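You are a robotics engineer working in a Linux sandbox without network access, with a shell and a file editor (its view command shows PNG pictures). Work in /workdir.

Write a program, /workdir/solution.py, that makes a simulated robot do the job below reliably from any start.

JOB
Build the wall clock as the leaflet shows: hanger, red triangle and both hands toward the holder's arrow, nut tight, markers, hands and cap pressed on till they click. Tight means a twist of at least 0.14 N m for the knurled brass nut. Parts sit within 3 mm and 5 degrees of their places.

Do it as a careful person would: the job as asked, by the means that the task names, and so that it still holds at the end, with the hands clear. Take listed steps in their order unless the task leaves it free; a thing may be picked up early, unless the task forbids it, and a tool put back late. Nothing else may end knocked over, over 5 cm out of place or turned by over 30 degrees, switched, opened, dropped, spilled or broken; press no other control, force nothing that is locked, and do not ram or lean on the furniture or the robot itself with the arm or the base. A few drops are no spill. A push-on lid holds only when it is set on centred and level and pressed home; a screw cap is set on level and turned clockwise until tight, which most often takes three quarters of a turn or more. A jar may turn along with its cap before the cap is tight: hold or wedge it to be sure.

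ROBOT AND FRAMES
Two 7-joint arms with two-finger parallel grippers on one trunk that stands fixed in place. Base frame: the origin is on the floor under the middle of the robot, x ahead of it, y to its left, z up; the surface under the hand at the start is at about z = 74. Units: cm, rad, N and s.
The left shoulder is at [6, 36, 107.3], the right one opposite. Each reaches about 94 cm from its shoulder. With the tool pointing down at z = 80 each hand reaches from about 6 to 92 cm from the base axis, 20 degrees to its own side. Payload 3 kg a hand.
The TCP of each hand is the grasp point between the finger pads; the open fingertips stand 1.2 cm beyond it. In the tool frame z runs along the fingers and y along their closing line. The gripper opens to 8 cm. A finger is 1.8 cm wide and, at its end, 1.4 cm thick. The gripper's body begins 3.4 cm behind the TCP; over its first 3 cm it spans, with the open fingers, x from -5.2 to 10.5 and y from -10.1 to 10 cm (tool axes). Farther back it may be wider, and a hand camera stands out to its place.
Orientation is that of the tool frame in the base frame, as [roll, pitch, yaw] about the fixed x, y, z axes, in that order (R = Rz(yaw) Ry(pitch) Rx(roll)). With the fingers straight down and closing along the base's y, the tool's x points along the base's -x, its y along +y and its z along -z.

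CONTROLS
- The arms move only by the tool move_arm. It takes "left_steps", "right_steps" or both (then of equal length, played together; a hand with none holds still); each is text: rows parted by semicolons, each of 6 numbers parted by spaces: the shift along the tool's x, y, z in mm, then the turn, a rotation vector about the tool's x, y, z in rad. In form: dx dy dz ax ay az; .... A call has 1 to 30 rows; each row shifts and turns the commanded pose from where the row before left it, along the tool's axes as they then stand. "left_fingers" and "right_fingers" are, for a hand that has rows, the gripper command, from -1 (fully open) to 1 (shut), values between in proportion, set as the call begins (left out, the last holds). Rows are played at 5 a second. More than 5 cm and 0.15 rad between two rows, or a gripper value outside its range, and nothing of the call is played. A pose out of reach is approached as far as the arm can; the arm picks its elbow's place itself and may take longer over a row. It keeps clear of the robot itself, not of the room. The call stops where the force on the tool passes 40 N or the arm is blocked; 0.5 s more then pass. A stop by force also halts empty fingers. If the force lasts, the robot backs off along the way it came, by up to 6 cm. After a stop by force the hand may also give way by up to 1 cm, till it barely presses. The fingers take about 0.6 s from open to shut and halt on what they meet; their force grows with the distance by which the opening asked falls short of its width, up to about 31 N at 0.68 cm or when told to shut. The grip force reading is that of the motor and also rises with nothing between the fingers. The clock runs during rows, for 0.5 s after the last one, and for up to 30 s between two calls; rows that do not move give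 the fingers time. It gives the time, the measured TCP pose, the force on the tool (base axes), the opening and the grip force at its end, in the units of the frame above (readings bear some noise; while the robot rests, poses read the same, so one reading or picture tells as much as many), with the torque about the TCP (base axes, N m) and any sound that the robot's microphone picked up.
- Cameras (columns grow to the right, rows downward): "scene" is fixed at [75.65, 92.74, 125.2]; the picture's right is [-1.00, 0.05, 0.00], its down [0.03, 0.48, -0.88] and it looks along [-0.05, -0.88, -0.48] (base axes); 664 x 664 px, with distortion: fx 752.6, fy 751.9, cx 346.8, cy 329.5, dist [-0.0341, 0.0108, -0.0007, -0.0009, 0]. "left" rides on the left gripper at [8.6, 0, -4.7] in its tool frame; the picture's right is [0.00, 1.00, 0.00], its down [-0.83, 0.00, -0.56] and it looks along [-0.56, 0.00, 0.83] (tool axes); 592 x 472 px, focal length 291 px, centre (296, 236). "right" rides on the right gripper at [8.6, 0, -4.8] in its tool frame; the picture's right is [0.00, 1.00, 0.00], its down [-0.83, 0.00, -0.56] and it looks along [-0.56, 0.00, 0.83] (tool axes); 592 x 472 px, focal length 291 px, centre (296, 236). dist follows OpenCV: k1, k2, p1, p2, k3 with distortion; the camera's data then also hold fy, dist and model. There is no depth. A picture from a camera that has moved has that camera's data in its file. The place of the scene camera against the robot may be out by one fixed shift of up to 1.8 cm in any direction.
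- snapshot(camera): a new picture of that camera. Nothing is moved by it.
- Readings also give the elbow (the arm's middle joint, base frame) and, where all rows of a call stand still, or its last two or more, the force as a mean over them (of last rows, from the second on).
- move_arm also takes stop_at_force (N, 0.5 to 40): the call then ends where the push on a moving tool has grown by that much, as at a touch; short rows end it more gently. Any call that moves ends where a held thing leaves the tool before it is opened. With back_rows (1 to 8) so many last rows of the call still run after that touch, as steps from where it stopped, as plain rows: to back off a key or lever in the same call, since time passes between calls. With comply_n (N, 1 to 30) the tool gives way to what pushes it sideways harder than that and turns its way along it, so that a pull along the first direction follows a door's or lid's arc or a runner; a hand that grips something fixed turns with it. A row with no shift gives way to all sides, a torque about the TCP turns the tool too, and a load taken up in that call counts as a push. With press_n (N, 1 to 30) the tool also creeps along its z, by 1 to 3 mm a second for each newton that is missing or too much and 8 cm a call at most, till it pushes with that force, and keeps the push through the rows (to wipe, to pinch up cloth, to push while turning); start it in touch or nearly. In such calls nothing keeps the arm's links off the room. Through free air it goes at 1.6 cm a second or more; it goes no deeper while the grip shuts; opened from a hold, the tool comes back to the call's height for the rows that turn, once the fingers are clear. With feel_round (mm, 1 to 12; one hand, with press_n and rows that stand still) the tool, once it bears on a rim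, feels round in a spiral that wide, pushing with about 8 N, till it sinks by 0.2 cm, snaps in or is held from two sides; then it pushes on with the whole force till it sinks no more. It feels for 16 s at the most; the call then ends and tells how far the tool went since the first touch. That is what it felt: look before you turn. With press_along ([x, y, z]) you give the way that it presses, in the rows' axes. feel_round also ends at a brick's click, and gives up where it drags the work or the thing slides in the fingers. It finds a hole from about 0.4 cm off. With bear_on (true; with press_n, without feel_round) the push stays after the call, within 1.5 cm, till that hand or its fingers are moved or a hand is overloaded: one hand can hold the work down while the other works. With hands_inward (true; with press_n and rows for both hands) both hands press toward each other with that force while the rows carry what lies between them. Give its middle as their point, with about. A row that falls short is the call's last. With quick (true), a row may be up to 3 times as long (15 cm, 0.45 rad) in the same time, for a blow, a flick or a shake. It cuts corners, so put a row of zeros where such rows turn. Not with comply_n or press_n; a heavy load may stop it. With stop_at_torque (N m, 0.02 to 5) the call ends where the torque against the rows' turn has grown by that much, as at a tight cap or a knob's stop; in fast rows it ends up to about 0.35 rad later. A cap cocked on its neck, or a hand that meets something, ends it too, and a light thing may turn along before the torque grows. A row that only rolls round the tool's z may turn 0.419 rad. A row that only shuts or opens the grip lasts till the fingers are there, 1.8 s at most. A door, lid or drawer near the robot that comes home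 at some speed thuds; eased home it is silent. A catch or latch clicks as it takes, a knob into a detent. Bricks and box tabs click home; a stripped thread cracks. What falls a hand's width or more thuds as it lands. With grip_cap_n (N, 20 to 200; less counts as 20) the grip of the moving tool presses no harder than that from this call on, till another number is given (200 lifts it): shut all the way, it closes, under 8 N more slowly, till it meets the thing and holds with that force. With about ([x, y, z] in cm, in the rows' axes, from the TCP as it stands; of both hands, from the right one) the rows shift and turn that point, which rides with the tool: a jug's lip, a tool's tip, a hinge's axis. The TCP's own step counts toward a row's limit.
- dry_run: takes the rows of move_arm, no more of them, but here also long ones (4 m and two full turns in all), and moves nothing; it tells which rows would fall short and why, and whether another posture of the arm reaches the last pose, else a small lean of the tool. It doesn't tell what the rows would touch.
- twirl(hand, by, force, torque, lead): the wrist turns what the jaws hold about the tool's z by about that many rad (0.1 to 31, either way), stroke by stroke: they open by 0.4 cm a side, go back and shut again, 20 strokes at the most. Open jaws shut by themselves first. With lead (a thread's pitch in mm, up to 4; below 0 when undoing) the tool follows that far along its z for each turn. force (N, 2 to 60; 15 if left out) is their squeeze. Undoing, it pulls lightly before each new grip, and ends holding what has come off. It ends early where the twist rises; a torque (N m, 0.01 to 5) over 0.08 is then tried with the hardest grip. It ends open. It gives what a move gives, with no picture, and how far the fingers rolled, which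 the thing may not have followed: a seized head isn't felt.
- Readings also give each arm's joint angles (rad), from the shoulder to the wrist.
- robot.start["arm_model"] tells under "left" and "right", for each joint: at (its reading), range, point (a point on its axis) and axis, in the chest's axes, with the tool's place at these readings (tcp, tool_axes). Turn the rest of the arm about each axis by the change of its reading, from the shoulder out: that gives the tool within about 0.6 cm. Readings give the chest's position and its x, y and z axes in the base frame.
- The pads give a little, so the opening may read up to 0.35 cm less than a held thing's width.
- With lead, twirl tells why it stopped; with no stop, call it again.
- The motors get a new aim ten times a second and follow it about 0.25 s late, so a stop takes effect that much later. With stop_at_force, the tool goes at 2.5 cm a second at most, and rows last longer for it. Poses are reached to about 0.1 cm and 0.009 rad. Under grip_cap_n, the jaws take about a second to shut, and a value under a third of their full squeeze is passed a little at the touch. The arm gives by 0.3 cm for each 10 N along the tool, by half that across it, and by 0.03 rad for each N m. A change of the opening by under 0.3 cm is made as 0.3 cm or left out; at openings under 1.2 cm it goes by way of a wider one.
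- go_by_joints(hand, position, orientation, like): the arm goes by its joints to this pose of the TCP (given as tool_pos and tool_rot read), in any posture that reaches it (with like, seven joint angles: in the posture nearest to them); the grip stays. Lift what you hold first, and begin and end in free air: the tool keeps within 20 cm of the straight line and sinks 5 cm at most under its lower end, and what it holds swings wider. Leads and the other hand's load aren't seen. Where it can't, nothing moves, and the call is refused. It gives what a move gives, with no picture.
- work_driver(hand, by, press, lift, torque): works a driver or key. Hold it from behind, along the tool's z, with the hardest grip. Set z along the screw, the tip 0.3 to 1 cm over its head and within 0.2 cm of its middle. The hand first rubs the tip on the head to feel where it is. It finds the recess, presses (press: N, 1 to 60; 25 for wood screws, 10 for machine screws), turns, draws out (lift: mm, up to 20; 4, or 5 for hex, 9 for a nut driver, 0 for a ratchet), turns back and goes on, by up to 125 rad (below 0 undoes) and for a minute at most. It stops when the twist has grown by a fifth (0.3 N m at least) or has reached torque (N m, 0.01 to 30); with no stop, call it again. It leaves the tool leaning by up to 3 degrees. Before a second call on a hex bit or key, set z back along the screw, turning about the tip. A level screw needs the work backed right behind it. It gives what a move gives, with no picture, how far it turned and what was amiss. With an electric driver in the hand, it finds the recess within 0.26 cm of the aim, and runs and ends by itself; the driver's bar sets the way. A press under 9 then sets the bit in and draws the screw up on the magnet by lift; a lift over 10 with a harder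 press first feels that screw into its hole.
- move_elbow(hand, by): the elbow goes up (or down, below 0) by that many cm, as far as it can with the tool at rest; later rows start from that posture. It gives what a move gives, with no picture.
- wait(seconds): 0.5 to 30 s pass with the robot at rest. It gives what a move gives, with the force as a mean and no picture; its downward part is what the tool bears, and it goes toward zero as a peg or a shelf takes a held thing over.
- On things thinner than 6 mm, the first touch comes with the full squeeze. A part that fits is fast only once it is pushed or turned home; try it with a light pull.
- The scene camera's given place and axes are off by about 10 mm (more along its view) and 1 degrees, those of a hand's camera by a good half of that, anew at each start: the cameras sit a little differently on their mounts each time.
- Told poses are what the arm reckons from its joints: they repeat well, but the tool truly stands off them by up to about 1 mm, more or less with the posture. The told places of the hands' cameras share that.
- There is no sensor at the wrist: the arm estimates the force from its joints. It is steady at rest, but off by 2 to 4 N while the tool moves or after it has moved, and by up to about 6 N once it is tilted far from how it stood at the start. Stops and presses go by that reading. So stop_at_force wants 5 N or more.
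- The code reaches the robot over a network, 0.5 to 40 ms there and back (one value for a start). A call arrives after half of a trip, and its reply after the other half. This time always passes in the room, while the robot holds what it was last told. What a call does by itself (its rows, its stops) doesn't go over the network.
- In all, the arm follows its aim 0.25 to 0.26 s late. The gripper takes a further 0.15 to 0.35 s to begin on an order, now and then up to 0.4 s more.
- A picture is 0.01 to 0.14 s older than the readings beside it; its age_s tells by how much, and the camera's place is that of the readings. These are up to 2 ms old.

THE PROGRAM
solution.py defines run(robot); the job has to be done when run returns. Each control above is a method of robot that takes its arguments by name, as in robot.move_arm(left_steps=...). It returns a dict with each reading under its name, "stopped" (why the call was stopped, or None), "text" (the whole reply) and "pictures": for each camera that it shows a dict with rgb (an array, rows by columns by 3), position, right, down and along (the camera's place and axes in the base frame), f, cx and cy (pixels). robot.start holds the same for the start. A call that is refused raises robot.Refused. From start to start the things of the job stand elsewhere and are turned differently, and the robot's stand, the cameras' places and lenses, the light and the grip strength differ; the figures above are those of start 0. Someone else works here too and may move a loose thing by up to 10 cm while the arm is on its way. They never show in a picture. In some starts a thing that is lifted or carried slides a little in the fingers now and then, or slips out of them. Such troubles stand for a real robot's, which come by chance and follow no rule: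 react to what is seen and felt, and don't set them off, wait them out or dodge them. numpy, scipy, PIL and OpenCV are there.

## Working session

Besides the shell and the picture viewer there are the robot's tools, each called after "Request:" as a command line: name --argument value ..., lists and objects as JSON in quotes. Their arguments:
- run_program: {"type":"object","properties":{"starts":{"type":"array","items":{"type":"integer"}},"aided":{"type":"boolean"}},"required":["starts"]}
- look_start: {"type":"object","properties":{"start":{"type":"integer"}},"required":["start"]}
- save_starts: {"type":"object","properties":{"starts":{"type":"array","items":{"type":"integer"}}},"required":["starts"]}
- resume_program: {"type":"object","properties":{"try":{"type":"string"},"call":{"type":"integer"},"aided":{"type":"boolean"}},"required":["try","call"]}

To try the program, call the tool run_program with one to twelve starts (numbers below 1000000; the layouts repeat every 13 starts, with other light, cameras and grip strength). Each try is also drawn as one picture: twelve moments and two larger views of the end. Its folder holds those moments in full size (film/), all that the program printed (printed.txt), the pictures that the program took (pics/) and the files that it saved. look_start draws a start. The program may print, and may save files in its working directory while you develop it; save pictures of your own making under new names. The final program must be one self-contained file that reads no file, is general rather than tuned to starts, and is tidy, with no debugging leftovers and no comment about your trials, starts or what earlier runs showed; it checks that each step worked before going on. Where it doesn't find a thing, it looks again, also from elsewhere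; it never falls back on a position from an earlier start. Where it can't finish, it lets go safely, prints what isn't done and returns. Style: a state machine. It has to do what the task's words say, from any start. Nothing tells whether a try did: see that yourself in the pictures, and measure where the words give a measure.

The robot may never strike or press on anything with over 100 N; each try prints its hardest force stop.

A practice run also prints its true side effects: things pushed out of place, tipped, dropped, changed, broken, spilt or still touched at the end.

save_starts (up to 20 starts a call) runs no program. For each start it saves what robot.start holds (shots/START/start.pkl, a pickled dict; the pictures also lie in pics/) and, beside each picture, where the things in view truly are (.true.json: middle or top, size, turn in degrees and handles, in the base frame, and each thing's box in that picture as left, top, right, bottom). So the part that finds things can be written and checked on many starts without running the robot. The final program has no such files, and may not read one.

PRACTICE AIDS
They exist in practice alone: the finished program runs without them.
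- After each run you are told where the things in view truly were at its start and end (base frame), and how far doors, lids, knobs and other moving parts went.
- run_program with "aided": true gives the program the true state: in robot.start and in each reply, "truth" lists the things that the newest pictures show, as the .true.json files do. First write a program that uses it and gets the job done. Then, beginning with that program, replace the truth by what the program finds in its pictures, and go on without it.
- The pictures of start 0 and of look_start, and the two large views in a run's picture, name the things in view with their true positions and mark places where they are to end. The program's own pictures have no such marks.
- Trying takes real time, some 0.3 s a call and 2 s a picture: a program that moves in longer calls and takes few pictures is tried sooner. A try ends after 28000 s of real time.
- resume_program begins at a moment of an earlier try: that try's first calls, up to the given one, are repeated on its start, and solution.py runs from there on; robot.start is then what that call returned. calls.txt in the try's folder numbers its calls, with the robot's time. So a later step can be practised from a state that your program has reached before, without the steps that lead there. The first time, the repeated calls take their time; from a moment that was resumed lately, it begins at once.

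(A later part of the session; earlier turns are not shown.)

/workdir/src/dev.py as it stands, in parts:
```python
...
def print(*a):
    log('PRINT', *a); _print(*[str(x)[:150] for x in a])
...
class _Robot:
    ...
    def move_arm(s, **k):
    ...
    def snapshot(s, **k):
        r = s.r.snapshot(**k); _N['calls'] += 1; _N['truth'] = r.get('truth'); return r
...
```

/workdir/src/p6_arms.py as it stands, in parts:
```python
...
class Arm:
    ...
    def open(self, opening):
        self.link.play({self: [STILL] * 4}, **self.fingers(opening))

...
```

Request:
run_program --starts '[3001,3002,3003,3004,3005,3006,3007,3008,3009,3010,3011,3012]'

```text
start 3001: the program ran to its end; ended at 1152 s after 720 calls; force stops 0; side effects: none; picture: runs/085_start3001/film.png
truly, at the start (base frame, cm): clock movement middle [87.1, 37.5, 77.4], turned -15.0 degrees; red rubber spacer middle [81.3, -6.3, 75.8], turned -78.0 degrees; blue resin dial middle [65.7, 46.4, 80.5], turned -111.0 degrees; steel washer middle [82.6, -12.2, 75.7], turned -78.0 degrees; knurled brass nut middle [83.8, -18.0, 75.2], turned -78.0 degrees; large gold marker middle [62.6, -2.0, 75.6], turned -100.0 degrees; large gold marker middle [61.8, -6.1, 75.6], turned -100.0 degrees; large gold marker middle [66.9, -2.7, 75.6], turned -100.0 degrees; large gold marker middle [66.2, -6.9, 75.6], turned -100.0 degrees; small white marker middle [61.1, -10.3, 75.6], turned -100.0 degrees; small white marker middle [60.4, -14.4, 75.6], turned -100.0 degrees; small white marker middle [59.6, -18.5, 75.6], turned -100.0 degrees; small white marker middle [58.9, -22.7, 75.6], turned -100.0 degrees; small white marker middle [65.4, -11.0, 75.6], turned -100.0 degrees; small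 white marker middle [64.7, -15.2, 75.6], turned -100.0 degrees; small white marker middle [64.0, -19.3, 75.6], turned -100.0 degrees
truly, at the end (base frame, cm): blue resin dial middle [73.0, 15.0, 77.8], turned -90.0 degrees; knurled brass nut middle [73.1, 15.0, 78.9], turned -82.0 degrees; large gold marker middle [80.8, 15.0, 78.5], turned -74.0 degrees; large gold marker middle [73.0, 7.2, 78.5], turned -101.0 degrees; large gold marker middle [73.0, 22.8, 78.5], turned -115.0 degrees; large gold marker middle [65.2, 15.0, 78.5], turned -78.0 degrees; small white marker middle [79.7, 18.9, 78.5], turned -72.0 degrees; small white marker middle [79.7, 11.1, 78.5], turned -78.0 degrees; small white marker middle [76.9, 8.2, 78.5], turned -87.0 degrees; small white marker middle [66.2, 18.9, 78.5], turned -77.0 degrees; small white marker middle [76.9, 21.7, 78.5], turned -70.0 degrees; small white marker middle [69.1, 21.7, 78.5], turned -77.0 degrees; small white marker middle [69.1, 8.2, 78.5], turned -85.0 degrees; small white marker middle [66.2, 11.1, 78.5], turned -64.0 degrees; short hour hand middle [74.9, 15.0, 79.8], turned -90.0 degrees; long minute hand middle [75.9, 15.0, 80.7], turned -90.0 degrees
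the clock is built

start 3002: the program ran to its end; ended at 1247 s after 790 calls; force stops 0; side effects: none; picture: runs/085_start3002/film.png
truly, at the start (base frame, cm): clock movement middle [82.8, 40.5, 77.4], turned -19.0 degrees; red rubber spacer middle [86.6, -8.5, 75.8], turned -92.0 degrees; blue resin dial middle [64.5, 40.4, 80.5], turned -70.0 degrees; steel washer middle [86.3, -14.5, 75.7], turned -92.0 degrees; knurled brass nut middle [86.1, -20.5, 75.2], turned -92.0 degrees; large gold marker middle [64.9, -9.6, 75.6], turned -97.0 degrees; large gold marker middle [64.5, -13.7, 75.6], turned -97.0 degrees; large gold marker middle [69.3, -10.1, 75.6], turned -97.0 degrees; large gold marker middle [68.8, -14.2, 75.6], turned -97.0 degrees; small white marker middle [64.0, -17.9, 75.6], turned -97.0 degrees; small white marker middle [63.5, -22.1, 75.6], turned -97.0 degrees; small white marker middle [63.0, -26.3, 75.6], turned -97.0 degrees; small white marker middle [62.6, -30.4, 75.6], turned -97.0 degrees; small white marker middle [68.4, -18.4, 75.6], turned -97.0 degrees; small white marker middle [67.9, -22.6, 75.6], turned -97.0 degrees; small white marker middle [67.4, -26.8, 75.6], turned -97.0 degrees
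truly, at the end (base frame, cm): blue resin dial middle [73.0, 14.9, 77.8], turned -89.0 degrees; knurled brass nut middle [73.1, 15.0, 78.9], turned -114.0 degrees; large gold marker middle [80.8, 15.1, 78.5], turned -60.0 degrees; large gold marker middle [73.2, 7.1, 78.5], turned -86.0 degrees; large gold marker middle [72.9, 22.7, 78.5], turned -55.0 degrees; large gold marker middle [65.2, 14.8, 78.5], turned -78.0 degrees; small white marker middle [79.7, 19.0, 78.5], turned -73.0 degrees; small white marker middle [79.9, 11.2, 78.5], turned -64.0 degrees; small white marker middle [77.1, 8.3, 78.5], turned -69.0 degrees; small white marker middle [66.2, 18.7, 78.5], turned -58.0 degrees; small white marker middle [76.8, 21.8, 78.5], turned -71.0 degrees; small white marker middle [69.0, 21.6, 78.5], turned -60.0 degrees; small white marker middle [69.3, 8.1, 78.5], turned -68.0 degrees; small white marker middle [66.4, 10.9, 78.5], turned -66.0 degrees; short hour hand middle [74.9, 15.0, 79.8], turned -90.0 degrees; long minute hand middle [75.9, 15.0, 80.7], turned -90.0 degrees
dial: the dial has caught on the shaft
the clock is built

start 3003: the program ran to its end; ended at 1228 s after 771 calls; force stops 0; side effects: none; picture: runs/085_start3003/film.png
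truly, at the start (base frame, cm): clock movement middle [80.4, 40.3, 77.4], turned -22.0 degrees; red rubber spacer middle [83.4, -7.6, 75.8], turned -92.0 degrees; blue resin dial middle [63.3, 42.1, 80.5], turned -84.0 degrees; steel washer middle [83.3, -13.6, 75.7], turned -92.0 degrees; knurled brass nut middle [83.1, -19.6, 75.2], turned -92.0 degrees; large gold marker middle [64.7, -4.8, 75.6], turned -100.0 degrees; large gold marker middle [63.9, -9.0, 75.6], turned -100.0 degrees; large gold marker middle [69.0, -5.6, 75.6], turned -100.0 degrees; large gold marker middle [68.2, -9.8, 75.6], turned -100.0 degrees; small white marker middle [63.1, -13.1, 75.6], turned -100.0 degrees; small white marker middle [62.4, -17.2, 75.6], turned -100.0 degrees; small white marker middle [61.6, -21.4, 75.6], turned -100.0 degrees; small white marker middle [60.9, -25.5, 75.6], turned -100.0 degrees; small white marker middle [67.5, -13.9, 75.6], turned -100.0 degrees; small white marker middle [66.7, -18.0, 75.6], turned -100.0 degrees; small white marker middle [65.9, -22.2, 75.6], turned -100.0 degrees
truly, at the end (base frame, cm): blue resin dial middle [73.0, 14.9, 77.8], turned -91.0 degrees; knurled brass nut middle [73.1, 15.0, 78.9], turned -103.0 degrees; large gold marker middle [80.8, 14.8, 78.5], turned -119.0 degrees; large gold marker middle [72.9, 7.1, 78.5], turned -87.0 degrees; large gold marker middle [73.2, 22.7, 78.5], turned -114.0 degrees; large gold marker middle [65.2, 15.1, 78.5], turned -77.0 degrees; small white marker middle [79.8, 18.7, 78.5], turned -72.0 degrees; small white marker middle [79.7, 10.9, 78.5], turned -79.0 degrees; small white marker middle [76.8, 8.1, 78.5], turned -88.0 degrees; small white marker middle [66.3, 19.0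, 78.5], turned -61.0 degrees; small white marker middle [77.0, 21.6, 78.5], turned -70.0 degrees; small white marker middle [69.2, 21.8, 78.5], turned -76.0 degrees; small white marker middle [69.0, 8.3, 78.5], turned -84.0 degrees; small white marker middle [66.2, 11.2, 78.5], turned -65.0 degrees; short hour hand middle [74.9, 14.9, 79.8], turned -91.0 degrees; long minute hand middle [75.9, 14.9, 80.7], turned -91.0 degrees
the clock is built

start 3004: the program ran to its end; ended at 1502 s after 878 calls; force stops 0; side effects: none; picture: runs/085_start3004/film.png
truly, at the start (base frame, cm): clock movement middle [87.0, 35.8, 77.4], turned -45.0 degrees; red rubber spacer middle [85.9, -9.3, 75.8], turned -97.0 degrees; blue resin dial middle [64.6, 37.0, 80.5], turned -92.0 degrees; steel washer middle [85.1, -15.3, 75.7], turned -97.0 degrees; knurled brass nut middle [84.4, -21.2, 75.2], turned -97.0 degrees; large gold marker middle [64.7, -8.1, 75.6], turned -85.0 degrees; large gold marker middle [65.0, -12.3, 75.6], turned -85.0 degrees; large gold marker middle [69.1, -7.8, 75.6], turned -85.0 degrees; large gold marker middle [69.4, -12.0, 75.6], turned -85.0 degrees; small white marker middle [65.4, -16.5, 75.6], turned -85.0 degrees; small white marker middle [65.7, -20.7, 75.6], turned -85.0 degrees; small white marker middle [66.0, -24.9, 75.6], turned -85.0 degrees; small white marker middle [66.4, -29.1, 75.6], turned -85.0 degrees; small white marker middle [69.7, -16.1, 75.6], turned -85.0 degrees; small white marker middle [70.1, -20.3, 75.6], turned -85.0 degrees; small white marker middle [70.4, -24.5, 75.6], turned -85.0 degrees
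truly, at the end (base frame, cm): blue resin dial middle [73.1, 15.0, 77.8], turned -92.0 degrees; knurled brass nut middle [73.1, 15.0, 78.9], turned -113.0 degrees; large gold marker middle [80.9, 14.7, 78.5], turned -60.0 degrees; large gold marker middle [72.9, 7.2, 78.5], turned -71.0 degrees; large gold marker middle [73.4, 22.8, 78.5], turned -54.0 degrees; large gold marker middle [65.3, 15.2, 78.5], turned -63.0 degrees; small white marker middle [80.0, 18.6, 78.5], turned -57.0 degrees; small white marker middle [79.7, 10.8, 78.5], turned -63.0 degrees; small white marker middle [69.0, 8.3, 78.5], turned 65.0 degrees; small white marker middle [66.5, 19.1, 78.5], turned -46.0 degrees; small white marker middle [77.3, 21.6, 78.5], turned -55.0 degrees; small white marker middle [69.5, 21.8, 78.5], turned -61.0 degrees; small white marker middle [76.8, 8.1, 78.5], turned -57.0 degrees; small white marker middle [66.2, 11.3, 78.5], turned -51.0 degrees; short hour hand middle [74.9, 14.9, 79.8], turned -91.0 degrees; long minute hand middle [75.9, 14.9, 80.7], turned -91.0 degrees
movement: the movement is no longer where it was
white marker: the right arm was stopped: stopped in row 11 (right hand): the held thing left the tool; the commanded pose is now the measured one
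white marker: the white marker is no longer where it was
the clock is built

start 3005: the program ran to its end; ended at 1235 s after 775 calls; force stops 0; side effects: none; picture: runs/085_start3005/film.png
truly, at the start (base frame, cm): clock movement middle [86.8, 37.9, 77.4], turned -18.0 degrees; red rubber spacer middle [84.8, -3.5, 75.8], turned -88.0 degrees; blue resin dial middle [66.9, 44.7, 80.5], turned -129.0 degrees; steel washer middle [85.0, -9.5, 75.7], turned -88.0 degrees; knurled brass nut middle [85.2, -15.5, 75.2], turned -88.0 degrees; large gold marker middle [60.4, -0.5, 75.6], turned -91.0 degrees; large gold marker middle [60.3, -4.7, 75.6], turned -91.0 degrees; large gold marker middle [64.8, -0.6, 75.6], turned -91.0 degrees; large gold marker middle [64.7, -4.8, 75.6], turned -91.0 degrees; small white marker middle [60.3, -8.9, 75.6], turned -91.0 degrees; small white marker middle [60.2, -13.1, 75.6], turned -91.0 degrees; small white marker middle [60.1, -17.3, 75.6], turned -91.0 degrees; small white marker middle [60.0, -21.5, 75.6], turned -91.0 degrees; small white marker middle [64.7, -9.0, 75.6], turned -91.0 degrees; small white marker middle [64.6, -13.2, 75.6], turned -91.0 degrees; small white marker middle [64.5, -17.4, 75.6], turned -91.0 degrees
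truly, at the end (base frame, cm): blue resin dial middle [73.0, 15.0, 77.8], turned -91.0 degrees; knurled brass nut middle [73.0, 15.0, 78.9], turned -107.0 degrees; large gold marker middle [80.8, 14.8, 78.5], turned -59.0 degrees; large gold marker middle [72.8, 7.2, 78.5], turned -87.0 degrees; large gold marker middle [73.1, 22.8, 78.5], turned -54.0 degrees; large gold marker middle [65.2, 15.1, 78.5], turned -77.0 degrees; small white marker middle [79.8, 18.7, 78.5], turned -57.0 degrees; small white marker middle [79.6, 10.9, 78.5], turned -63.0 degrees; small white marker middle [76.7, 8.1, 78.5], turned -72.0 degrees; small white marker middle [66.3, 19.0, 78.5], turned -61.0 degrees; small white marker middle [77.0, 21.6, 78.5], turned -70.0 degrees; small white marker middle [69.2, 21.8, 78.5], turned -61.0 degrees; small white marker middle [68.9, 8.3, 78.5], turned -69.0 degrees; small white marker middle [66.1, 11.2, 78.5], turned -66.0 degrees; short hour hand middle [74.9, 14.9, 79.8], turned -92.0 degrees; long minute hand middle [75.9, 14.9, 80.7], turned -91.0 degrees
the clock is built

start 3006: the program ran to its end; ended at 1189 s after 751 calls; force stops 1, the hardest at 40 N; side effects: none; picture: runs/085_start3006/film.png
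truly, at the start (base frame, cm): clock movement middle [81.7, 41.7, 77.4], turned -7.0 degrees; red rubber spacer middle [84.6, -0.6, 75.8], turned -93.0 degrees; blue resin dial middle [61.0, 40.0, 80.5], turned -135.0 degrees; steel washer middle [84.2, -6.6, 75.7], turned -93.0 degrees; knurled brass nut middle [83.9, -12.6, 75.2], turned -93.0 degrees; large gold marker middle [65.1, -1.4, 75.6], turned -102.0 degrees; large gold marker middle [64.2, -5.5, 75.6], turned -102.0 degrees; large gold marker middle [69.4, -2.3, 75.6], turned -102.0 degrees; large gold marker middle [68.5, -6.4, 75.6], turned -102.0 degrees; small white marker middle [63.4, -9.6, 75.6], turned -102.0 degrees; small white marker middle [62.5, -13.7, 75.6], turned -102.0 degrees; small white marker middle [61.6, -17.8, 75.6], turned -102.0 degrees; small white marker middle [60.8, -21.9, 75.6], turned -102.0 degrees; small white marker middle [67.7, -10.5, 75.6], turned -102.0 degrees; small white marker middle [66.8, -14.6, 75.6], turned -102.0 degrees; small white marker middle [65.9, -18.7, 75.6], turned -102.0 degrees
truly, at the end (base frame, cm): blue resin dial middle [73.1, 15.1, 77.8], turned -91.0 degrees; knurled brass nut middle [73.1, 15.1, 78.9], turned -99.0 degrees; large gold marker middle [80.9, 14.9, 78.5], turned -120.0 degrees; large gold marker middle [73.0, 7.3, 78.5], turned -102.0 degrees; large gold marker middle [73.3, 22.9, 78.5], turned -115.0 degrees; large gold marker middle [65.3, 15.3, 78.5], turned -78.0 degrees; small white marker middle [80.0, 18.9, 78.5], turned -74.0 degrees; small white marker middle [79.8, 11.1, 78.5], turned -79.0 degrees; small white marker middle [76.9, 8.3, 78.5], turned -87.0 degrees; small white marker middle [66.5, 19.1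, 78.5], turned -77.0 degrees; small white marker middle [77.2, 21.8, 78.5], turned -70.0 degrees; small white marker middle [69.4, 21.9, 78.5], turned -76.0 degrees; small white marker middle [69.1, 8.4, 78.5], turned -84.0 degrees; small white marker middle [66.3, 11.4, 78.5], turned -80.0 degrees; short hour hand middle [74.9, 15.0, 79.8], turned -92.0 degrees; long minute hand middle [75.9, 15.0, 80.7], turned -91.0 degrees
the clock is built

start 3007: the program ran to its end; ended at 1229 s after 760 calls; force stops 0; side effects: none; picture: runs/085_start3007/film.png
truly, at the start (base frame, cm): clock movement middle [84.4, 42.8, 77.4], turned -38.0 degrees; red rubber spacer middle [80.0, -9.6, 75.8], turned -80.0 degrees; blue resin dial middle [64.9, 35.5, 80.5], turned -94.0 degrees; steel washer middle [81.1, -15.5, 75.7], turned -80.0 degrees; knurled brass nut middle [82.2, -21.4, 75.2], turned -80.0 degrees; large gold marker middle [59.4, -5.5, 75.6], turned -86.0 degrees; large gold marker middle [59.6, -9.7, 75.6], turned -86.0 degrees; large gold marker middle [63.8, -5.3, 75.6], turned -86.0 degrees; large gold marker middle [64.0, -9.5, 75.6], turned -86.0 degrees; small white marker middle [59.9, -13.9, 75.6], turned -86.0 degrees; small white marker middle [60.1, -18.1, 75.6], turned -86.0 degrees; small white marker middle [60.4, -22.3, 75.6], turned -86.0 degrees; small white marker middle [60.7, -26.5, 75.6], turned -86.0 degrees; small white marker middle [64.3, -13.7, 75.6], turned -86.0 degrees; small white marker middle [64.5, -17.8, 75.6], turned -86.0 degrees; small white marker middle [64.8, -22.0, 75.6], turned -86.0 degrees
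truly, at the end (base frame, cm): blue resin dial middle [73.1, 15.2, 77.8], turned -90.0 degrees; knurled brass nut middle [73.1, 15.1, 78.9], turned -102.0 degrees; large gold marker middle [80.9, 15.2, 78.5], turned -59.0 degrees; large gold marker middle [73.1, 7.4, 78.5], turned -86.0 degrees; large gold marker middle [73.0, 23.0, 78.5], turned -54.0 degrees; large gold marker middle [65.3, 15.1, 78.5], turned -62.0 degrees; small white marker middle [79.8, 19.1, 78.5], turned -57.0 degrees; small white marker middle [79.8, 11.3, 78.5], turned -63.0 degrees; small white marker middle [77.0, 8.4, 78.5], turned -72.0 degrees; small white marker middle [66.3, 19.0, 78.5], turned -46.0 degrees; small white marker middle [76.9, 21.9, 78.5], turned -56.0 degrees; small white marker middle [69.1, 21.9, 78.5], turned -61.0 degrees; small white marker middle [69.2, 8.4, 78.5], turned -67.0 degrees; small white marker middle [66.3, 11.2, 78.5], turned -72.0 degrees; short hour hand middle [74.9, 15.1, 79.8], turned -91.0 degrees; long minute hand middle [75.9, 15.1, 80.7], turned -91.0 degrees
the clock is built

start 3008: the program ran to its end; ended at 1236 s after 771 calls; force stops 0; side effects: none; picture: runs/085_start3008/film.png
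truly, at the start (base frame, cm): clock movement middle [86.9, 34.6, 77.4], turned -16.0 degrees; red rubber spacer middle [84.6, -5.6, 75.8], turned -91.0 degrees; blue resin dial middle [64.2, 39.2, 80.5], turned -129.0 degrees; steel washer middle [84.5, -11.6, 75.7], turned -91.0 degrees; knurled brass nut middle [84.5, -17.6, 75.2], turned -91.0 degrees; large gold marker middle [59.1, -1.3, 75.6], turned -87.0 degrees; large gold marker middle [59.3, -5.5, 75.6], turned -87.0 degrees; large gold marker middle [63.5, -1.1, 75.6], turned -87.0 degrees; large gold marker middle [63.7, -5.3, 75.6], turned -87.0 degrees; small white marker middle [59.5, -9.7, 75.6], turned -87.0 degrees; small white marker middle [59.8, -13.9, 75.6], turned -87.0 degrees; small white marker middle [60.0, -18.1, 75.6], turned -87.0 degrees; small white marker middle [60.2, -22.3, 75.6], turned -87.0 degrees; small white marker middle [63.9, -9.5, 75.6], turned -87.0 degrees; small white marker middle [64.1, -13.7, 75.6], turned -87.0 degrees; small white marker middle [64.4, -17.9, 75.6], turned -87.0 degrees
truly, at the end (base frame, cm): blue resin dial middle [72.9, 14.9, 77.8], turned -91.0 degrees; knurled brass nut middle [72.9, 15.0, 78.9], turned -114.0 degrees; large gold marker middle [80.7, 14.8, 78.5], turned -60.0 degrees; large gold marker middle [72.8, 7.1, 78.5], turned -86.0 degrees; large gold marker middle [73.0, 22.7, 78.5], turned -54.0 degrees; large gold marker middle [65.1, 15.1, 78.5], turned -79.0 degrees; small white marker middle [79.7, 18.8, 78.5], turned -59.0 degrees; small white marker middle [79.6, 11.0, 78.5], turned -64.0 degrees; small white marker middle [76.7, 8.1, 78.5], turned -75.0 degrees; small white marker middle [66.2, 18.9, 78.5], turned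 -63.0 degrees; small white marker middle [76.9, 21.6, 78.5], turned -57.0 degrees; small white marker middle [69.1, 21.8, 78.5], turned -62.0 degrees; small white marker middle [68.9, 8.2, 78.5], turned -69.0 degrees; small white marker middle [66.1, 11.1, 78.5], turned -67.0 degrees; short hour hand middle [74.8, 14.9, 79.8], turned -92.0 degrees; long minute hand middle [75.8, 14.9, 80.7], turned -91.0 degrees
minute hand: the minute hand is no longer where it was
the clock is built

start 3009: the program ran to its end; ended at 1149 s after 714 calls; force stops 0; side effects: none; picture: runs/085_start3009/film.png
truly, at the start (base frame, cm): clock movement middle [88.9, 35.9, 77.4], turned -14.0 degrees; red rubber spacer middle [81.8, -10.6, 75.8], turned -93.0 degrees; blue resin dial middle [62.0, 43.3, 80.5], turned -105.0 degrees; steel washer middle [81.5, -16.6, 75.7], turned -93.0 degrees; knurled brass nut middle [81.2, -22.6, 75.2], turned -93.0 degrees; large gold marker middle [59.7, -4.2, 75.6], turned -83.0 degrees; large gold marker middle [60.2, -8.4, 75.6], turned -83.0 degrees; large gold marker middle [64.1, -3.7, 75.6], turned -83.0 degrees; large gold marker middle [64.6, -7.9, 75.6], turned -83.0 degrees; small white marker middle [60.7, -12.6, 75.6], turned -83.0 degrees; small white marker middle [61.2, -16.8, 75.6], turned -83.0 degrees; small white marker middle [61.7, -20.9, 75.6], turned -83.0 degrees; small white marker middle [62.1, -25.1, 75.6], turned -83.0 degrees; small white marker middle [65.1, -12.1, 75.6], turned -83.0 degrees; small white marker middle [65.5, -16.3, 75.6], turned -83.0 degrees; small white marker middle [66.0, -20.4, 75.6], turned -83.0 degrees
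truly, at the end (base frame, cm): blue resin dial middle [73.0, 15.1, 77.8], turned -90.0 degrees; knurled brass nut middle [73.0, 15.0, 78.9], turned -109.0 degrees; large gold marker middle [80.8, 15.1, 78.5], turned -60.0 degrees; large gold marker middle [73.1, 7.3, 78.5], turned -70.0 degrees; large gold marker middle [72.9, 22.9, 78.5], turned -54.0 degrees; large gold marker middle [65.2, 15.0, 78.5], turned -63.0 degrees; small white marker middle [79.7, 19.0, 78.5], turned -56.0 degrees; small white marker middle [79.8, 11.2, 78.5], turned -63.0 degrees; small white marker middle [77.0, 8.4, 78.5], turned -72.0 degrees; small white marker middle [66.2, 18.9, 78.5], turned -44.0 degrees; small white marker middle [76.8, 21.9, 78.5], turned -55.0 degrees; small white marker middle [69.0, 21.8, 78.5], turned -62.0 degrees; small white marker middle [69.2, 8.3, 78.5], turned -69.0 degrees; small white marker middle [66.3, 11.1, 78.5], turned -53.0 degrees; short hour hand middle [74.9, 15.0, 79.8], turned -90.0 degrees; long minute hand middle [75.9, 15.0, 80.7], turned -90.0 degrees
the clock is built

start 3010: the program ran to its end; ended at 1387 s after 873 calls; force stops 0; side effects: none; picture: runs/085_start3010/film.png
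truly, at the start (base frame, cm): clock movement middle [85.5, 40.0, 77.4], turned -2.0 degrees; red rubber spacer middle [85.2, -5.8, 75.8], turned -86.0 degrees; blue resin dial middle [68.3, 45.7, 80.5], turned -63.0 degrees; steel washer middle [85.5, -11.8, 75.7], turned -86.0 degrees; knurled brass nut middle [85.9, -17.8, 75.2], turned -86.0 degrees; large gold marker middle [66.3, -3.9, 75.6], turned -93.0 degrees; large gold marker middle [66.0, -8.1, 75.6], turned -93.0 degrees; large gold marker middle [70.7, -4.2, 75.6], turned -93.0 degrees; large gold marker middle [70.4, -8.4, 75.6], turned -93.0 degrees; small white marker middle [65.8, -12.3, 75.6], turned -93.0 degrees; small white marker middle [65.6, -16.5, 75.6], turned -93.0 degrees; small white marker middle [65.3, -20.7, 75.6], turned -93.0 degrees; small white marker middle [65.1, -24.9, 75.6], turned -93.0 degrees; small white marker middle [70.2, -12.6, 75.6], turned -93.0 degrees; small white marker middle [70.0, -16.7, 75.6], turned -93.0 degrees; small white marker middle [69.7, -20.9, 75.6], turned -93.0 degrees
truly, at the end (base frame, cm): blue resin dial middle [73.0, 15.0, 77.8], turned -90.0 degrees; knurled brass nut middle [73.1, 15.0, 78.9], turned -106.0 degrees; large gold marker middle [80.8, 15.0, 78.5], turned -59.0 degrees; large gold marker middle [73.0, 7.2, 78.5], turned -86.0 degrees; large gold marker middle [73.0, 22.8, 78.5], turned -55.0 degrees; large gold marker middle [65.2, 14.9, 78.5], turned -77.0 degrees; small white marker middle [79.8, 18.9, 78.5], turned -71.0 degrees; small white marker middle [79.8, 11.1, 78.5], turned -61.0 degrees; small white marker middle [76.9, 8.2, 78.5], turned -71.0 degrees; small white marker middle [66.3, 18.8, 78.5], turned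 -61.0 degrees; small white marker middle [76.9, 21.7, 78.5], turned -69.0 degrees; small white marker middle [69.1, 21.7, 78.5], turned -60.0 degrees; small white marker middle [69.1, 8.2, 78.5], turned -69.0 degrees; small white marker middle [66.3, 11.0, 78.5], turned -66.0 degrees; short hour hand middle [74.9, 15.0, 79.8], turned -91.0 degrees; long minute hand middle [75.9, 15.0, 80.7], turned -90.0 degrees
movement: the movement does not go on
minute hand: the minute hand is no longer where it was
the clock is built

start 3011: the program ran to its end; ended at 1217 s after 759 calls; force stops 0; side effects: none; picture: runs/085_start3011/film.png
truly, at the start (base frame, cm): clock movement middle [86.3, 35.2, 77.4], turned -55.0 degrees; red rubber spacer middle [84.1, -6.6, 75.8], turned -93.0 degrees; blue resin dial middle [66.0, 41.6, 80.5], turned -99.0 degrees; steel washer middle [83.8, -12.6, 75.7], turned -93.0 degrees; knurled brass nut middle [83.5, -18.6, 75.2], turned -93.0 degrees; large gold marker middle [59.5, -5.1, 75.6], turned -74.0 degrees; large gold marker middle [60.7, -9.1, 75.6], turned -74.0 degrees; large gold marker middle [63.8, -3.9, 75.6], turned -74.0 degrees; large gold marker middle [64.9, -7.9, 75.6], turned -74.0 degrees; small white marker middle [61.9, -13.2, 75.6], turned -74.0 degrees; small white marker middle [63.1, -17.2, 75.6], turned -74.0 degrees; small white marker middle [64.3, -21.2, 75.6], turned -74.0 degrees; small white marker middle [65.5, -25.3, 75.6], turned -74.0 degrees; small white marker middle [66.1, -11.9, 75.6], turned -74.0 degrees; small white marker middle [67.3, -16.0, 75.6], turned -74.0 degrees; small white marker middle [68.5, -20.0, 75.6], turned -74.0 degrees
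truly, at the end (base frame, cm): blue resin dial middle [73.0, 14.9, 77.8], turned -92.0 degrees; knurled brass nut middle [73.1, 15.0, 78.9], turned -107.0 degrees; large gold marker middle [80.8, 14.7, 78.5], turned -45.0 degrees; large gold marker middle [72.7, 7.1, 78.5], turned -72.0 degrees; large gold marker middle [73.3, 22.7, 78.5], turned -55.0 degrees; large gold marker middle [65.2, 15.2, 78.5], turned -62.0 degrees; small white marker middle [79.9, 18.6, 78.5], turned -42.0 degrees; small white marker middle [79.6, 10.8, 78.5], turned -47.0 degrees; small white marker middle [76.7, 8.1, 78.5], turned -58.0 degrees; small white marker middle [66.4, 19.1, 78.5], turned -47.0 degrees; small white marker middle [77.1, 21.6, 78.5], turned -42.0 degrees; small white marker middle [69.3, 21.8, 78.5], turned -48.0 degrees; small white marker middle [68.9, 8.3, 78.5], turned -54.0 degrees; small white marker middle [66.1, 11.3, 78.5], turned -52.0 degrees; short hour hand middle [74.9, 15.0, 79.8], turned -91.0 degrees; long minute hand middle [75.9, 14.9, 80.7], turned -91.0 degrees
the clock is built

start 3012: the program ran to its end; ended at 1208 s after 753 calls; force stops 0; side effects: none; picture: runs/085_start3012/film.png
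truly, at the start (base frame, cm): clock movement middle [83.4, 43.1, 77.4], turned 16.0 degrees; red rubber spacer middle [81.8, -10.3, 75.8], turned -99.0 degrees; blue resin dial middle [59.2, 44.7, 80.5], turned -100.0 degrees; steel washer middle [80.8, -16.2, 75.7], turned -99.0 degrees; knurled brass nut middle [79.8, -22.2, 75.2], turned -99.0 degrees; large gold marker middle [57.7, -3.9, 75.6], turned -89.0 degrees; large gold marker middle [57.8, -8.1, 75.6], turned -89.0 degrees; large gold marker middle [62.1, -3.8, 75.6], turned -89.0 degrees; large gold marker middle [62.2, -8.0, 75.6], turned -89.0 degrees; small white marker middle [57.9, -12.3, 75.6], turned -89.0 degrees; small white marker middle [58.0, -16.5, 75.6], turned -89.0 degrees; small white marker middle [58.1, -20.7, 75.6], turned -89.0 degrees; small white marker middle [58.2, -24.9, 75.6], turned -89.0 degrees; small white marker middle [62.3, -12.2, 75.6], turned -89.0 degrees; small white marker middle [62.4, -16.4, 75.6], turned -89.0 degrees; small white marker middle [62.5, -20.6, 75.6], turned -89.0 degrees
truly, at the end (base frame, cm): blue resin dial middle [72.9, 15.0, 77.8], turned -91.0 degrees; knurled brass nut middle [73.0, 15.0, 78.9], turned -100.0 degrees; large gold marker middle [80.7, 14.8, 78.5], turned -60.0 degrees; large gold marker middle [72.8, 7.2, 78.5], turned -86.0 degrees; large gold marker middle [73.0, 22.7, 78.5], turned -55.0 degrees; large gold marker middle [65.1, 15.1, 78.5], turned -78.0 degrees; small white marker middle [79.7, 18.7, 78.5], turned -57.0 degrees; small white marker middle [79.6, 10.9, 78.5], turned -64.0 degrees; small white marker middle [76.7, 8.1, 78.5], turned -72.0 degrees; small white marker middle [66.2, 19.0, 78.5],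 turned -62.0 degrees; small white marker middle [76.9, 21.6, 78.5], turned -57.0 degrees; small white marker middle [69.1, 21.8, 78.5], turned -63.0 degrees; small white marker middle [68.9, 8.3, 78.5], turned -70.0 degrees; small white marker middle [66.1, 11.2, 78.5], turned -67.0 degrees; short hour hand middle [74.8, 14.9, 79.8], turned -91.0 degrees; long minute hand middle [75.8, 14.9, 80.7], turned -91.0 degrees
the clock is built
```

```bash
cd /workdir && cat tmp/ends.py && python tmp/ends.py 085 && ls runs/085_start3001/film && cat runs/085_start3001/printed.txt
```

```text
import sys,glob,cv2,numpy as np
run=sys.argv[1]; ims=[]
for d in sorted(glob.glob('/workdir/runs/%s_*'%run)):
    f=sorted(glob.glob(d+'/pics/*.png'))[-1]
    im=cv2.imread(f)[60:420,116:476].copy(); cv2.putText(im,d.split('start')[1],(5,25),0,0.9,(0,255,255),2); ims.append(im)
while len(ims)%4: ims.append(np.zeros_like(ims[0]))
cv2.imwrite('/workdir/tmp/a.png',np.vstack([np.hstack(ims[k:k+4]) for k in range(0,len(ims),4)]))
00_0s.png
01_40s.png
02_79s.png
03_133s.png
04_191s.png
05_270s.png
06_378s.png
07_524s.png
08_718s.png
09_847s.png
10_996s.png
11_1152s.png
the clock is built
```

View /workdir/tmp/a.png

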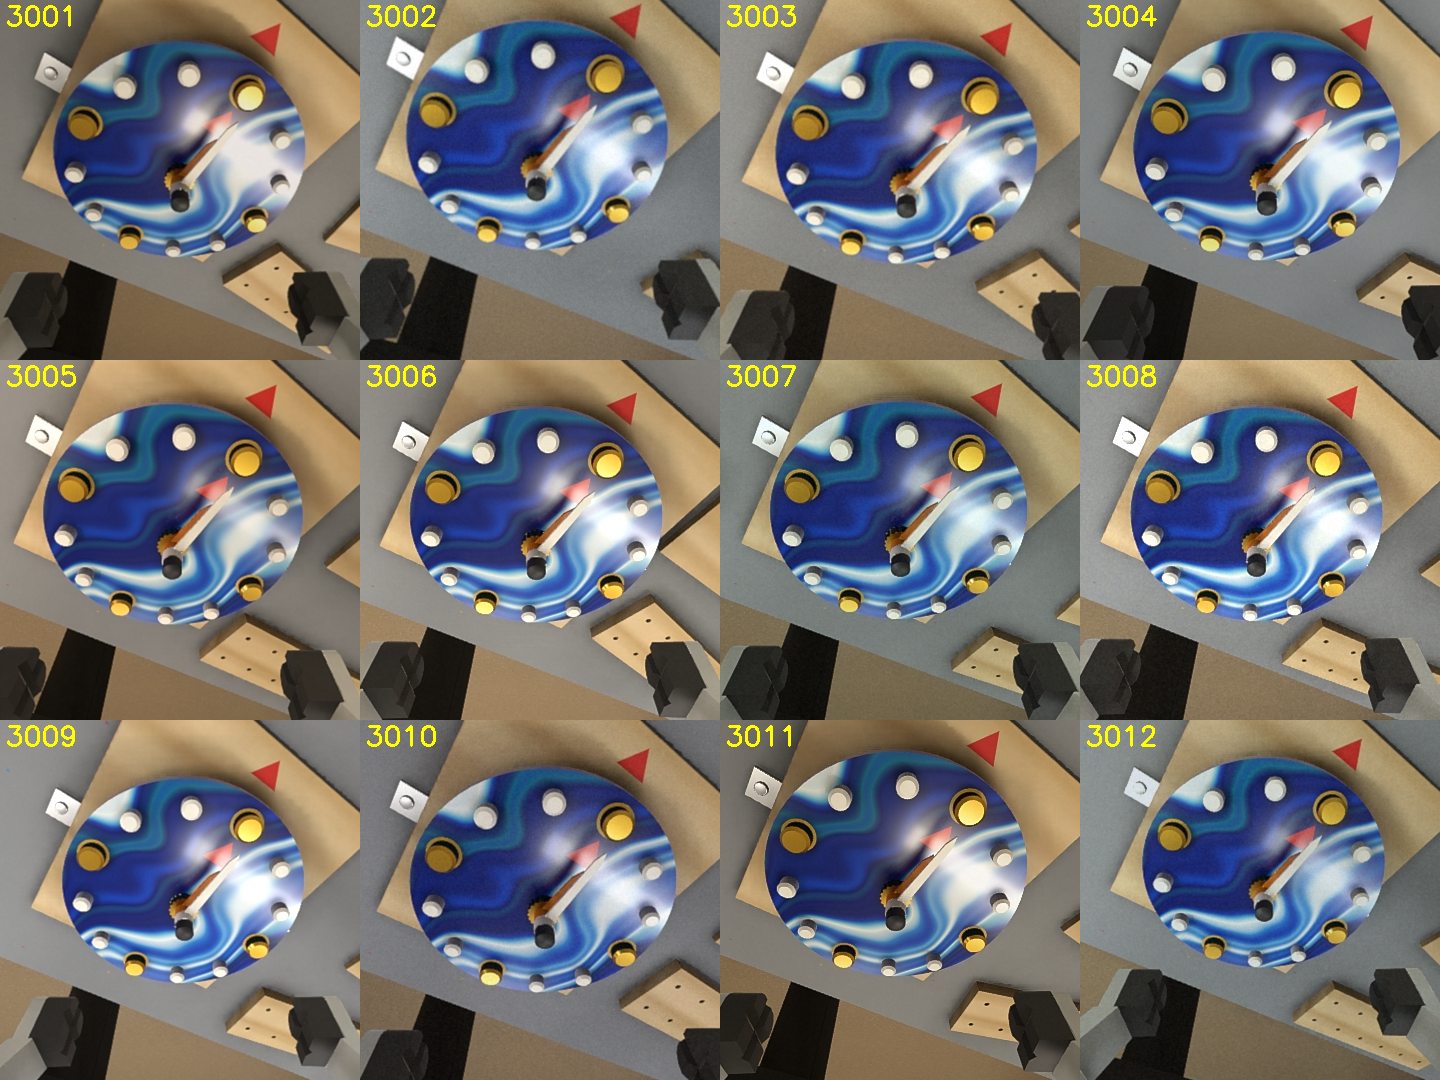

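View /workdir/runs/085_start3004/film.png

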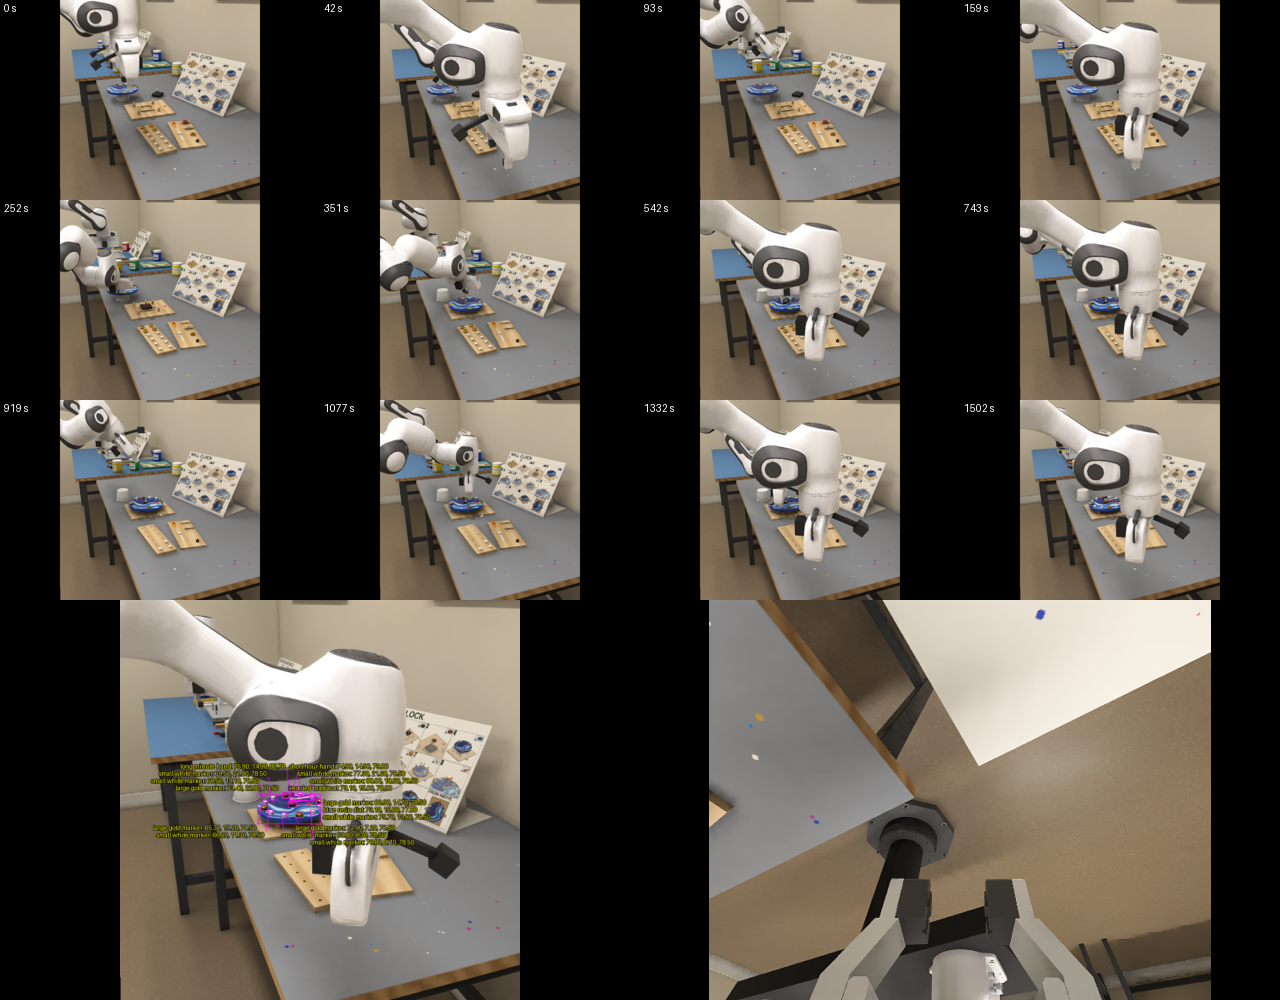

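```bash
cd /workdir && d=$(grep -l "STATE tighten_nut" runs/07*/log.txt | tail -1); echo $d; awk '/STATE tighten_nut/{f=1} /STATE find_part gold/{if(f) exit} f' $d | cut -c1-150 | tail -50; n=$(grep "STATE tighten_nut" $d | head -1 | awk '{print $7}'); echo $n; sed -n "$((n)),$((n+60))p" $(dirname $d)/calls.txt | tr '\n' '|'
```

```text
runs/077_start74/log.txt
   #438 l 3 [73.   14.98  5.91] F [-2.3  1.1  4.1] tz -0.18 op 2.02 34.8
   #439 l 3 [73.01 15.01  5.91] F [-0.5 -0.9  0.3] tz -0.13 op 2.02 34.9
   #440 l 3 [73.01 15.    5.91] F [-0.1  0.1  0.8] tz -0.06 op 2.02 34.7
   #441 l 3 [73.   14.99  5.91] F [-2.8  0.4  1.2] tz -0.04 op 2.02 35.0
   #442 l 3 [73.01 15.    5.91] F [-1.6  0.6  1.1] tz -0.01 op 2.02 34.7
   #443 l 3 [73.01 15.    5.91] F [-1.3  1.3  0.8] tz -0.12 op 2.02 35.0
   #444 l 3 [73.01 15.    5.9 ] F [-0.6  0.7  0.3] tz -0.02 op 2.02 35.4
   #445 l 3 [73.01 15.    5.9 ] F [-0.2  0.4  0.2] tz -0.01 op 2.02 35.2
   #446 l 3 [73.01 14.96  5.9 ] F [-2.6  2.   1.7] tz 0.0 op 2.02 35.2
   #447 l 3 [73.01 14.96  5.9 ] F [-0.4  1.2  0.7] tz -0.14 op 2.02 34.9
   #448 l 3 [73.01 14.96  5.9 ] F [-0.1 -0.2  0.9] tz -0.1 op 2.02 34.8
   #449 l 3 [73.01 14.96  5.9 ] F [ 0.1  0.4 -0.2] tz -0.12 op 2.02 35.0
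   #450 l 3 [73.01 14.96  5.89] F [-0.4 -1.2  1. ] tz -0.18 op 2.02 35.4
   #451 l 3 [73.01 14.96  5.89] F [-0.6  0.2  0.2] tz -0.17 op 2.02 34.8
   #452 l 3 [73.01 14.96  5.89] F [-1.5 -0.2  0.3] tz -0.02 op 2.02 34.8
   #453 l 3 [73.01 14.96  5.89] F [-0.9  0.1  0.6] tz -0.13 op 2.02 34.7
   #454 l 3 [73.01 14.96  5.89] F [-0.1  0.4  0.8] tz -0.06 op 2.02 35.3
   #455 l 3 [73.01 15.    5.89] F [-0.6 -0.2  0.2] tz -0.06 op 2.02 35.1
   #456 l 3 [73.01 15.    5.89] F [-1.2 -1.1  0. ] tz -0.02 op 2.02 35.1
   #457 l 3 [73.01 15.    5.89] F [ 0.  -0.1 -0.2] tz -0.11 op 2.02 35.1
   #458 l 3 [73.01 15.    5.89] F [ 0.1 -0.6  0.5] tz -0.19 op 2.02 34.9
   #459 l 3 [73.01 15.    5.89] F [-0.4 -0.7  1.1] tz -0.06 op 2.02 35.1
   #460 l 3 [73.01 15.    5.89] F [-0.4 -0.3  1. ] tz 0.08 op 2.02 35.5
   #461 l 3 [73.01 15.    5.89] F [-1.2  0.   1.9] tz 0.16 op 2.02 35.3
   #462 l 3 [73.   15.    5.89] F [-2.3  0.6  2.2] tz 0.07 op 2.02 35.0
   #463 l 3 [73.03 15.01  5.89] F [-1.6  3.3  1.2] tz 0.02 op 2.06 34.9
   #464 l 3 [72.98 14.99  5.89] F [-1.   0.8  0.4] tz 0.04 op 2.06 34.7
   #465 l 4 [72.98 14.99  5.88] F [-0.3  0.1  0.2] tz -0.1 op 3.17 0.1 left=0.2
   #466 l 13 [72.98 14.96  5.93] F [ 0.4 -0.9  1.6] tz -0.13 op 3.17 0.0
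   #467 l 2 [72.98 14.96  5.93] F [ 0.3 -1.1  1.6] tz -0.13 op 3.17 0.0 stop_at_force=12
      err [ 0.01  0.01 -0.02 -0.19  0.23  0.09]
   #468 l 8 [73.   14.98  5.92] F [2.1 0.3 0.4] tz -0.04 op 2.04 34.8 grip_cap_n=32 left=1.0
   #469 l 3 [72.99 14.94  5.92] F [ 1.8 -0.7  0.7] tz 0.05 op 2.06 35.2
   #470 l 3 [72.97 14.91  5.91] F [-0.8  0.5  0.4] tz 0.07 op 2.06 34.8
   #471 l 3 [72.96 14.92  5.91] F [0.8 0.9 0.7] tz -0.1 op 2.02 34.9
   #472 l 3 [72.97 14.94  5.91] F [0.7 1.5 0.6] tz -0.09 op 1.94 35.1
   #473 l 3 [72.92 14.92  5.91] F [-3.3  1.8  1.5] tz 0.2 op 1.94 35.0
   #474 l 3 [72.92 14.93  5.91] F [-2.9  1.7  1. ] tz 0.25 op 1.94 34.8
   #475 l 3 [73.   14.99  5.92] F [ 1.4  0.6 -0.1] tz 0.17 op 2.04 35.4
   #476 l 4 [72.96 14.93  5.91] F [ 0.  -0.5 -0.1] tz -0.06 op 3.24 0.1 left=0.2
   #477 l 5 [73.   15.01  5.91] F [0.7 1.  0.4] tz -0.21 op 3.24 0.0
   #478 l 2 [72.88 14.84  6.03] F [0.6 1.4 0.1] tz -0.19 op 3.24 0.1 stop_at_force=12
      err [-0.09 -0.11  0.08 -0.24 -0.11  0.03]
   #479 l 8 [72.95 14.87  6.01] F [4.4 1.  0.2] tz -0.1 op 1.94 34.9 grip_cap_n=32 left=1.0
   #480 l 3 [72.96 14.89  6.01] F [-1.4 -0.2  0.9] tz 0.08 op 1.99 35.8
   #481 l 3 [72.93 14.87  6.01] F [-2.7  0.4  0.4] tz 0.05 op 2.04 35.1
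   #482 l 4 [72.93 14.87  6.01] F [-0.4  0.4 -0.2] tz -0.1 op 3.14 0.0 left=0.2
   #483 l 5 [72.89 14.89 10.92] F [-0.1  1.1 -0.5] tz -0.14 op 3.14 0.0
   LOOK v117 left [ 72.89  14.89  10.94 241.4   -0.11  -0.02]
   FIT sight [117] [72.99 14.94  4.38  0.06 -0.01 -1.91] d [ 0.02 -0.    0.08  0.06 -0.01 -0.28] 0.92 T nut [73.0, 15.0, 78.9] -169.0 0
396
396 778.1 s snapshot|397 782.3 s move_arm|398 782.3 s snapshot|399 785.0 s move_arm|400 787.5 s move_arm|401 788.6 s move_arm|402 789.7 s move_arm|403 790.9 s move_arm|404 792.0 s move_arm|405 793.1 s move_arm|406 794.2 s move_arm|407 795.3 s move_arm|408 796.5 s move_arm|409 797.6 s move_arm|410 798.7 s move_arm|411 799.8 s move_arm|412 801.0 s move_arm|413 802.1 s move_arm|414 803.2 s move_arm|415 804.3 s move_arm|416 805.5 s move_arm|417 806.6 s move_arm|418 807.7 s move_arm|419 808.8 s move_arm|420 809.9 s move_arm|421 811.1 s move_arm|422 812.2 s move_arm|423 813.3 s move_arm|424 814.4 s move_arm|425 815.5 s move_arm|426 816.7 s move_arm|427 817.8 s move_arm|428 818.9 s move_arm|429 820.0 s move_arm|430 821.9 s move_arm|431 824.4 s move_arm|432 827.5 s move_arm|433 828.5 s move_arm|434 831.0 s move_arm|435 832.1 s move_arm|436 833.2 s move_arm|437 834.3 s move_arm|438 835.5 s move_arm|439 836.6 s move_arm|440 837.7 s move_arm|441 838.8 s move_arm|442 839.9 s move_arm|443 841.1 s move_arm|444 842.2 s move_arm|445 843.3 s move_arm|446 844.4 s move_arm|447 845.5 s move_arm|448 846.7 s move_arm|449 847.8 s move_arm|450 848.9 s move_arm|451 850.0 s move_arm|452 851.2 s move_arm|453 852.3 s move_arm|454 853.4 s move_arm|455 854.5 s move_arm|456 855.7 s move_arm|
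```

```bash
cd /workdir && cat tmp/nut.py | head -60; python - <<'EOF'
import glob,re
for d in sorted(glob.glob('runs/085_*')):
    L=[l.split() for l in open(d+'/calls.txt')]
    t=[float(l[1]) for l in L]; n=[l[3] for l in L]
    dt=[0]+[round(b-a,1) for a,b in zip(t,t[1:])]
    # longest run of move_arm calls without a snapshot = the tightening
    best=(0,0,0); s=0
    for k,x in enumerate(n+['snapshot']):
        if x!='move_arm':
            if k-s>best[0]: best=(k-s,s,k)
            s=k+1
    _,a,b=best
    print(d[-4:],a+1,b,' '.join('%d:%.1f'%(k+1,dt[k]) for k in range(a,b) if dt[k]>1.35 or dt[k]<1.05))
EOF
```

```text
def HOOK(job, name):
    if name == 'tighten_nut' and not getattr(job, 'faked', 0):
        job.faked = 1
        job.bench.holder[5] += 0.08
        try: return job.tighten_nut()
        finally:
            job.bench.holder[5] -= 0.08
3001 236 309 236:2.7 237:2.7 256:1.0 258:1.0 268:1.5 269:3.1 270:0.9 271:2.3 302:1.7 303:3.1 304:0.9 305:2.7 308:1.5 309:1.5
3002 289 364 289:2.7 290:2.7 297:1.8 315:1.8 321:2.4 322:3.1 323:0.9 324:2.5 353:2.6 354:2.9 355:0.9 356:2.5 363:2.0 364:1.5
3003 276 361 276:2.8 277:2.5 308:2.3 309:3.2 310:0.9 311:2.5 342:1.9 343:3.2 344:0.9 345:2.5 351:1.5 353:0.9 354:2.5 360:1.7 361:1.5
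3004 263 338 263:2.7 264:2.5 295:1.7 296:3.1 297:0.9 298:2.6 327:2.0 328:2.9 329:0.9 330:2.5 337:2.1 338:1.5
3005 294 367 294:2.7 295:2.5 326:1.7 327:3.2 328:0.9 329:2.5 357:2.1 358:2.9 359:0.9 360:2.7 366:2.1 367:1.5
3006 271 342 271:2.7 272:2.5 303:1.6 304:3.1 305:0.9 306:2.5 333:1.9 334:2.7 335:0.9 336:2.5 341:2.1 342:1.5
3007 254 338 254:2.8 255:2.7 286:1.7 287:3.1 288:1.0 289:2.7 320:1.7 321:3.2 322:0.9 323:2.7 329:1.7 331:1.0 332:2.5 337:1.5 338:1.6
3008 263 338 263:2.7 264:2.3 295:2.3 296:3.1 297:1.0 298:2.5 327:2.4 328:2.9 329:0.9 330:2.5 337:2.1 338:1.5
3009 234 308 234:2.7 235:2.5 266:1.7 267:3.1 268:0.9 269:2.5 298:2.1 299:2.9 300:0.9 301:2.5 307:2.1 308:1.5
3010 339 412 339:2.7 340:2.5 371:1.6 372:3.1 373:0.9 374:2.6 402:1.7 403:3.0 404:0.9 405:2.5 411:1.5 412:1.5
3011 258 343 258:2.7 259:2.5 290:2.3 291:3.2 292:0.9 293:2.3 324:1.5 325:3.1 326:0.9 327:2.5 333:1.8 335:0.9 336:2.7 342:1.9 343:1.6
3012 254 325 254:2.7 255:2.5 286:2.5 287:3.1 288:1.0 289:2.5 316:1.9 317:2.7 318:1.0 319:2.9 324:1.7 325:1.5
```

```bash
cd /workdir && cat > tmp/probe_nut.py <<'EOF'
import numpy as np
def run(robot):
    Z = "0 0 0 0 0 0"
    def twist(a, n=1, **k): return robot.move_arm(left_steps="; ".join([f"0 0 0 0 0 {a}"] * n + [Z] * 2), **k)
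    def tz(n): return np.mean([robot.wait(seconds=0.5)["left_wrist_torque"][2] for _ in range(n)])
    twist(-0.4, 4)
    base = []
    for _ in range(4):
        twist(0.07); base.append(tz(8))
    r = robot.move_arm(left_steps="; ".join([Z] * 8), left_fingers=1.0, grip_cap_n=32)
    grip, out = r["left_grasp_force"], []
    for _ in range(18):
        r = twist(0.07); out.append((r["left_opening"], tz(8)))
    robot.move_arm(left_steps="; ".join([Z] * 4), left_fingers=0.2)
    for _ in range(2):
        twist(0.07); base.append(tz(8))
    print("grip", grip, "open jaws", np.round(base, 2))
    print(" ".join(f"{o:.2f}:{t - np.mean(base):.2f}" for o, t in out))
    robot.move_arm(left_steps="; ".join(["0 0 -15 0 0 0"] * 6)); robot.snapshot(camera="left")
EOF
cp tmp/probe_nut.py solution.py
```

```text
(no output)
```

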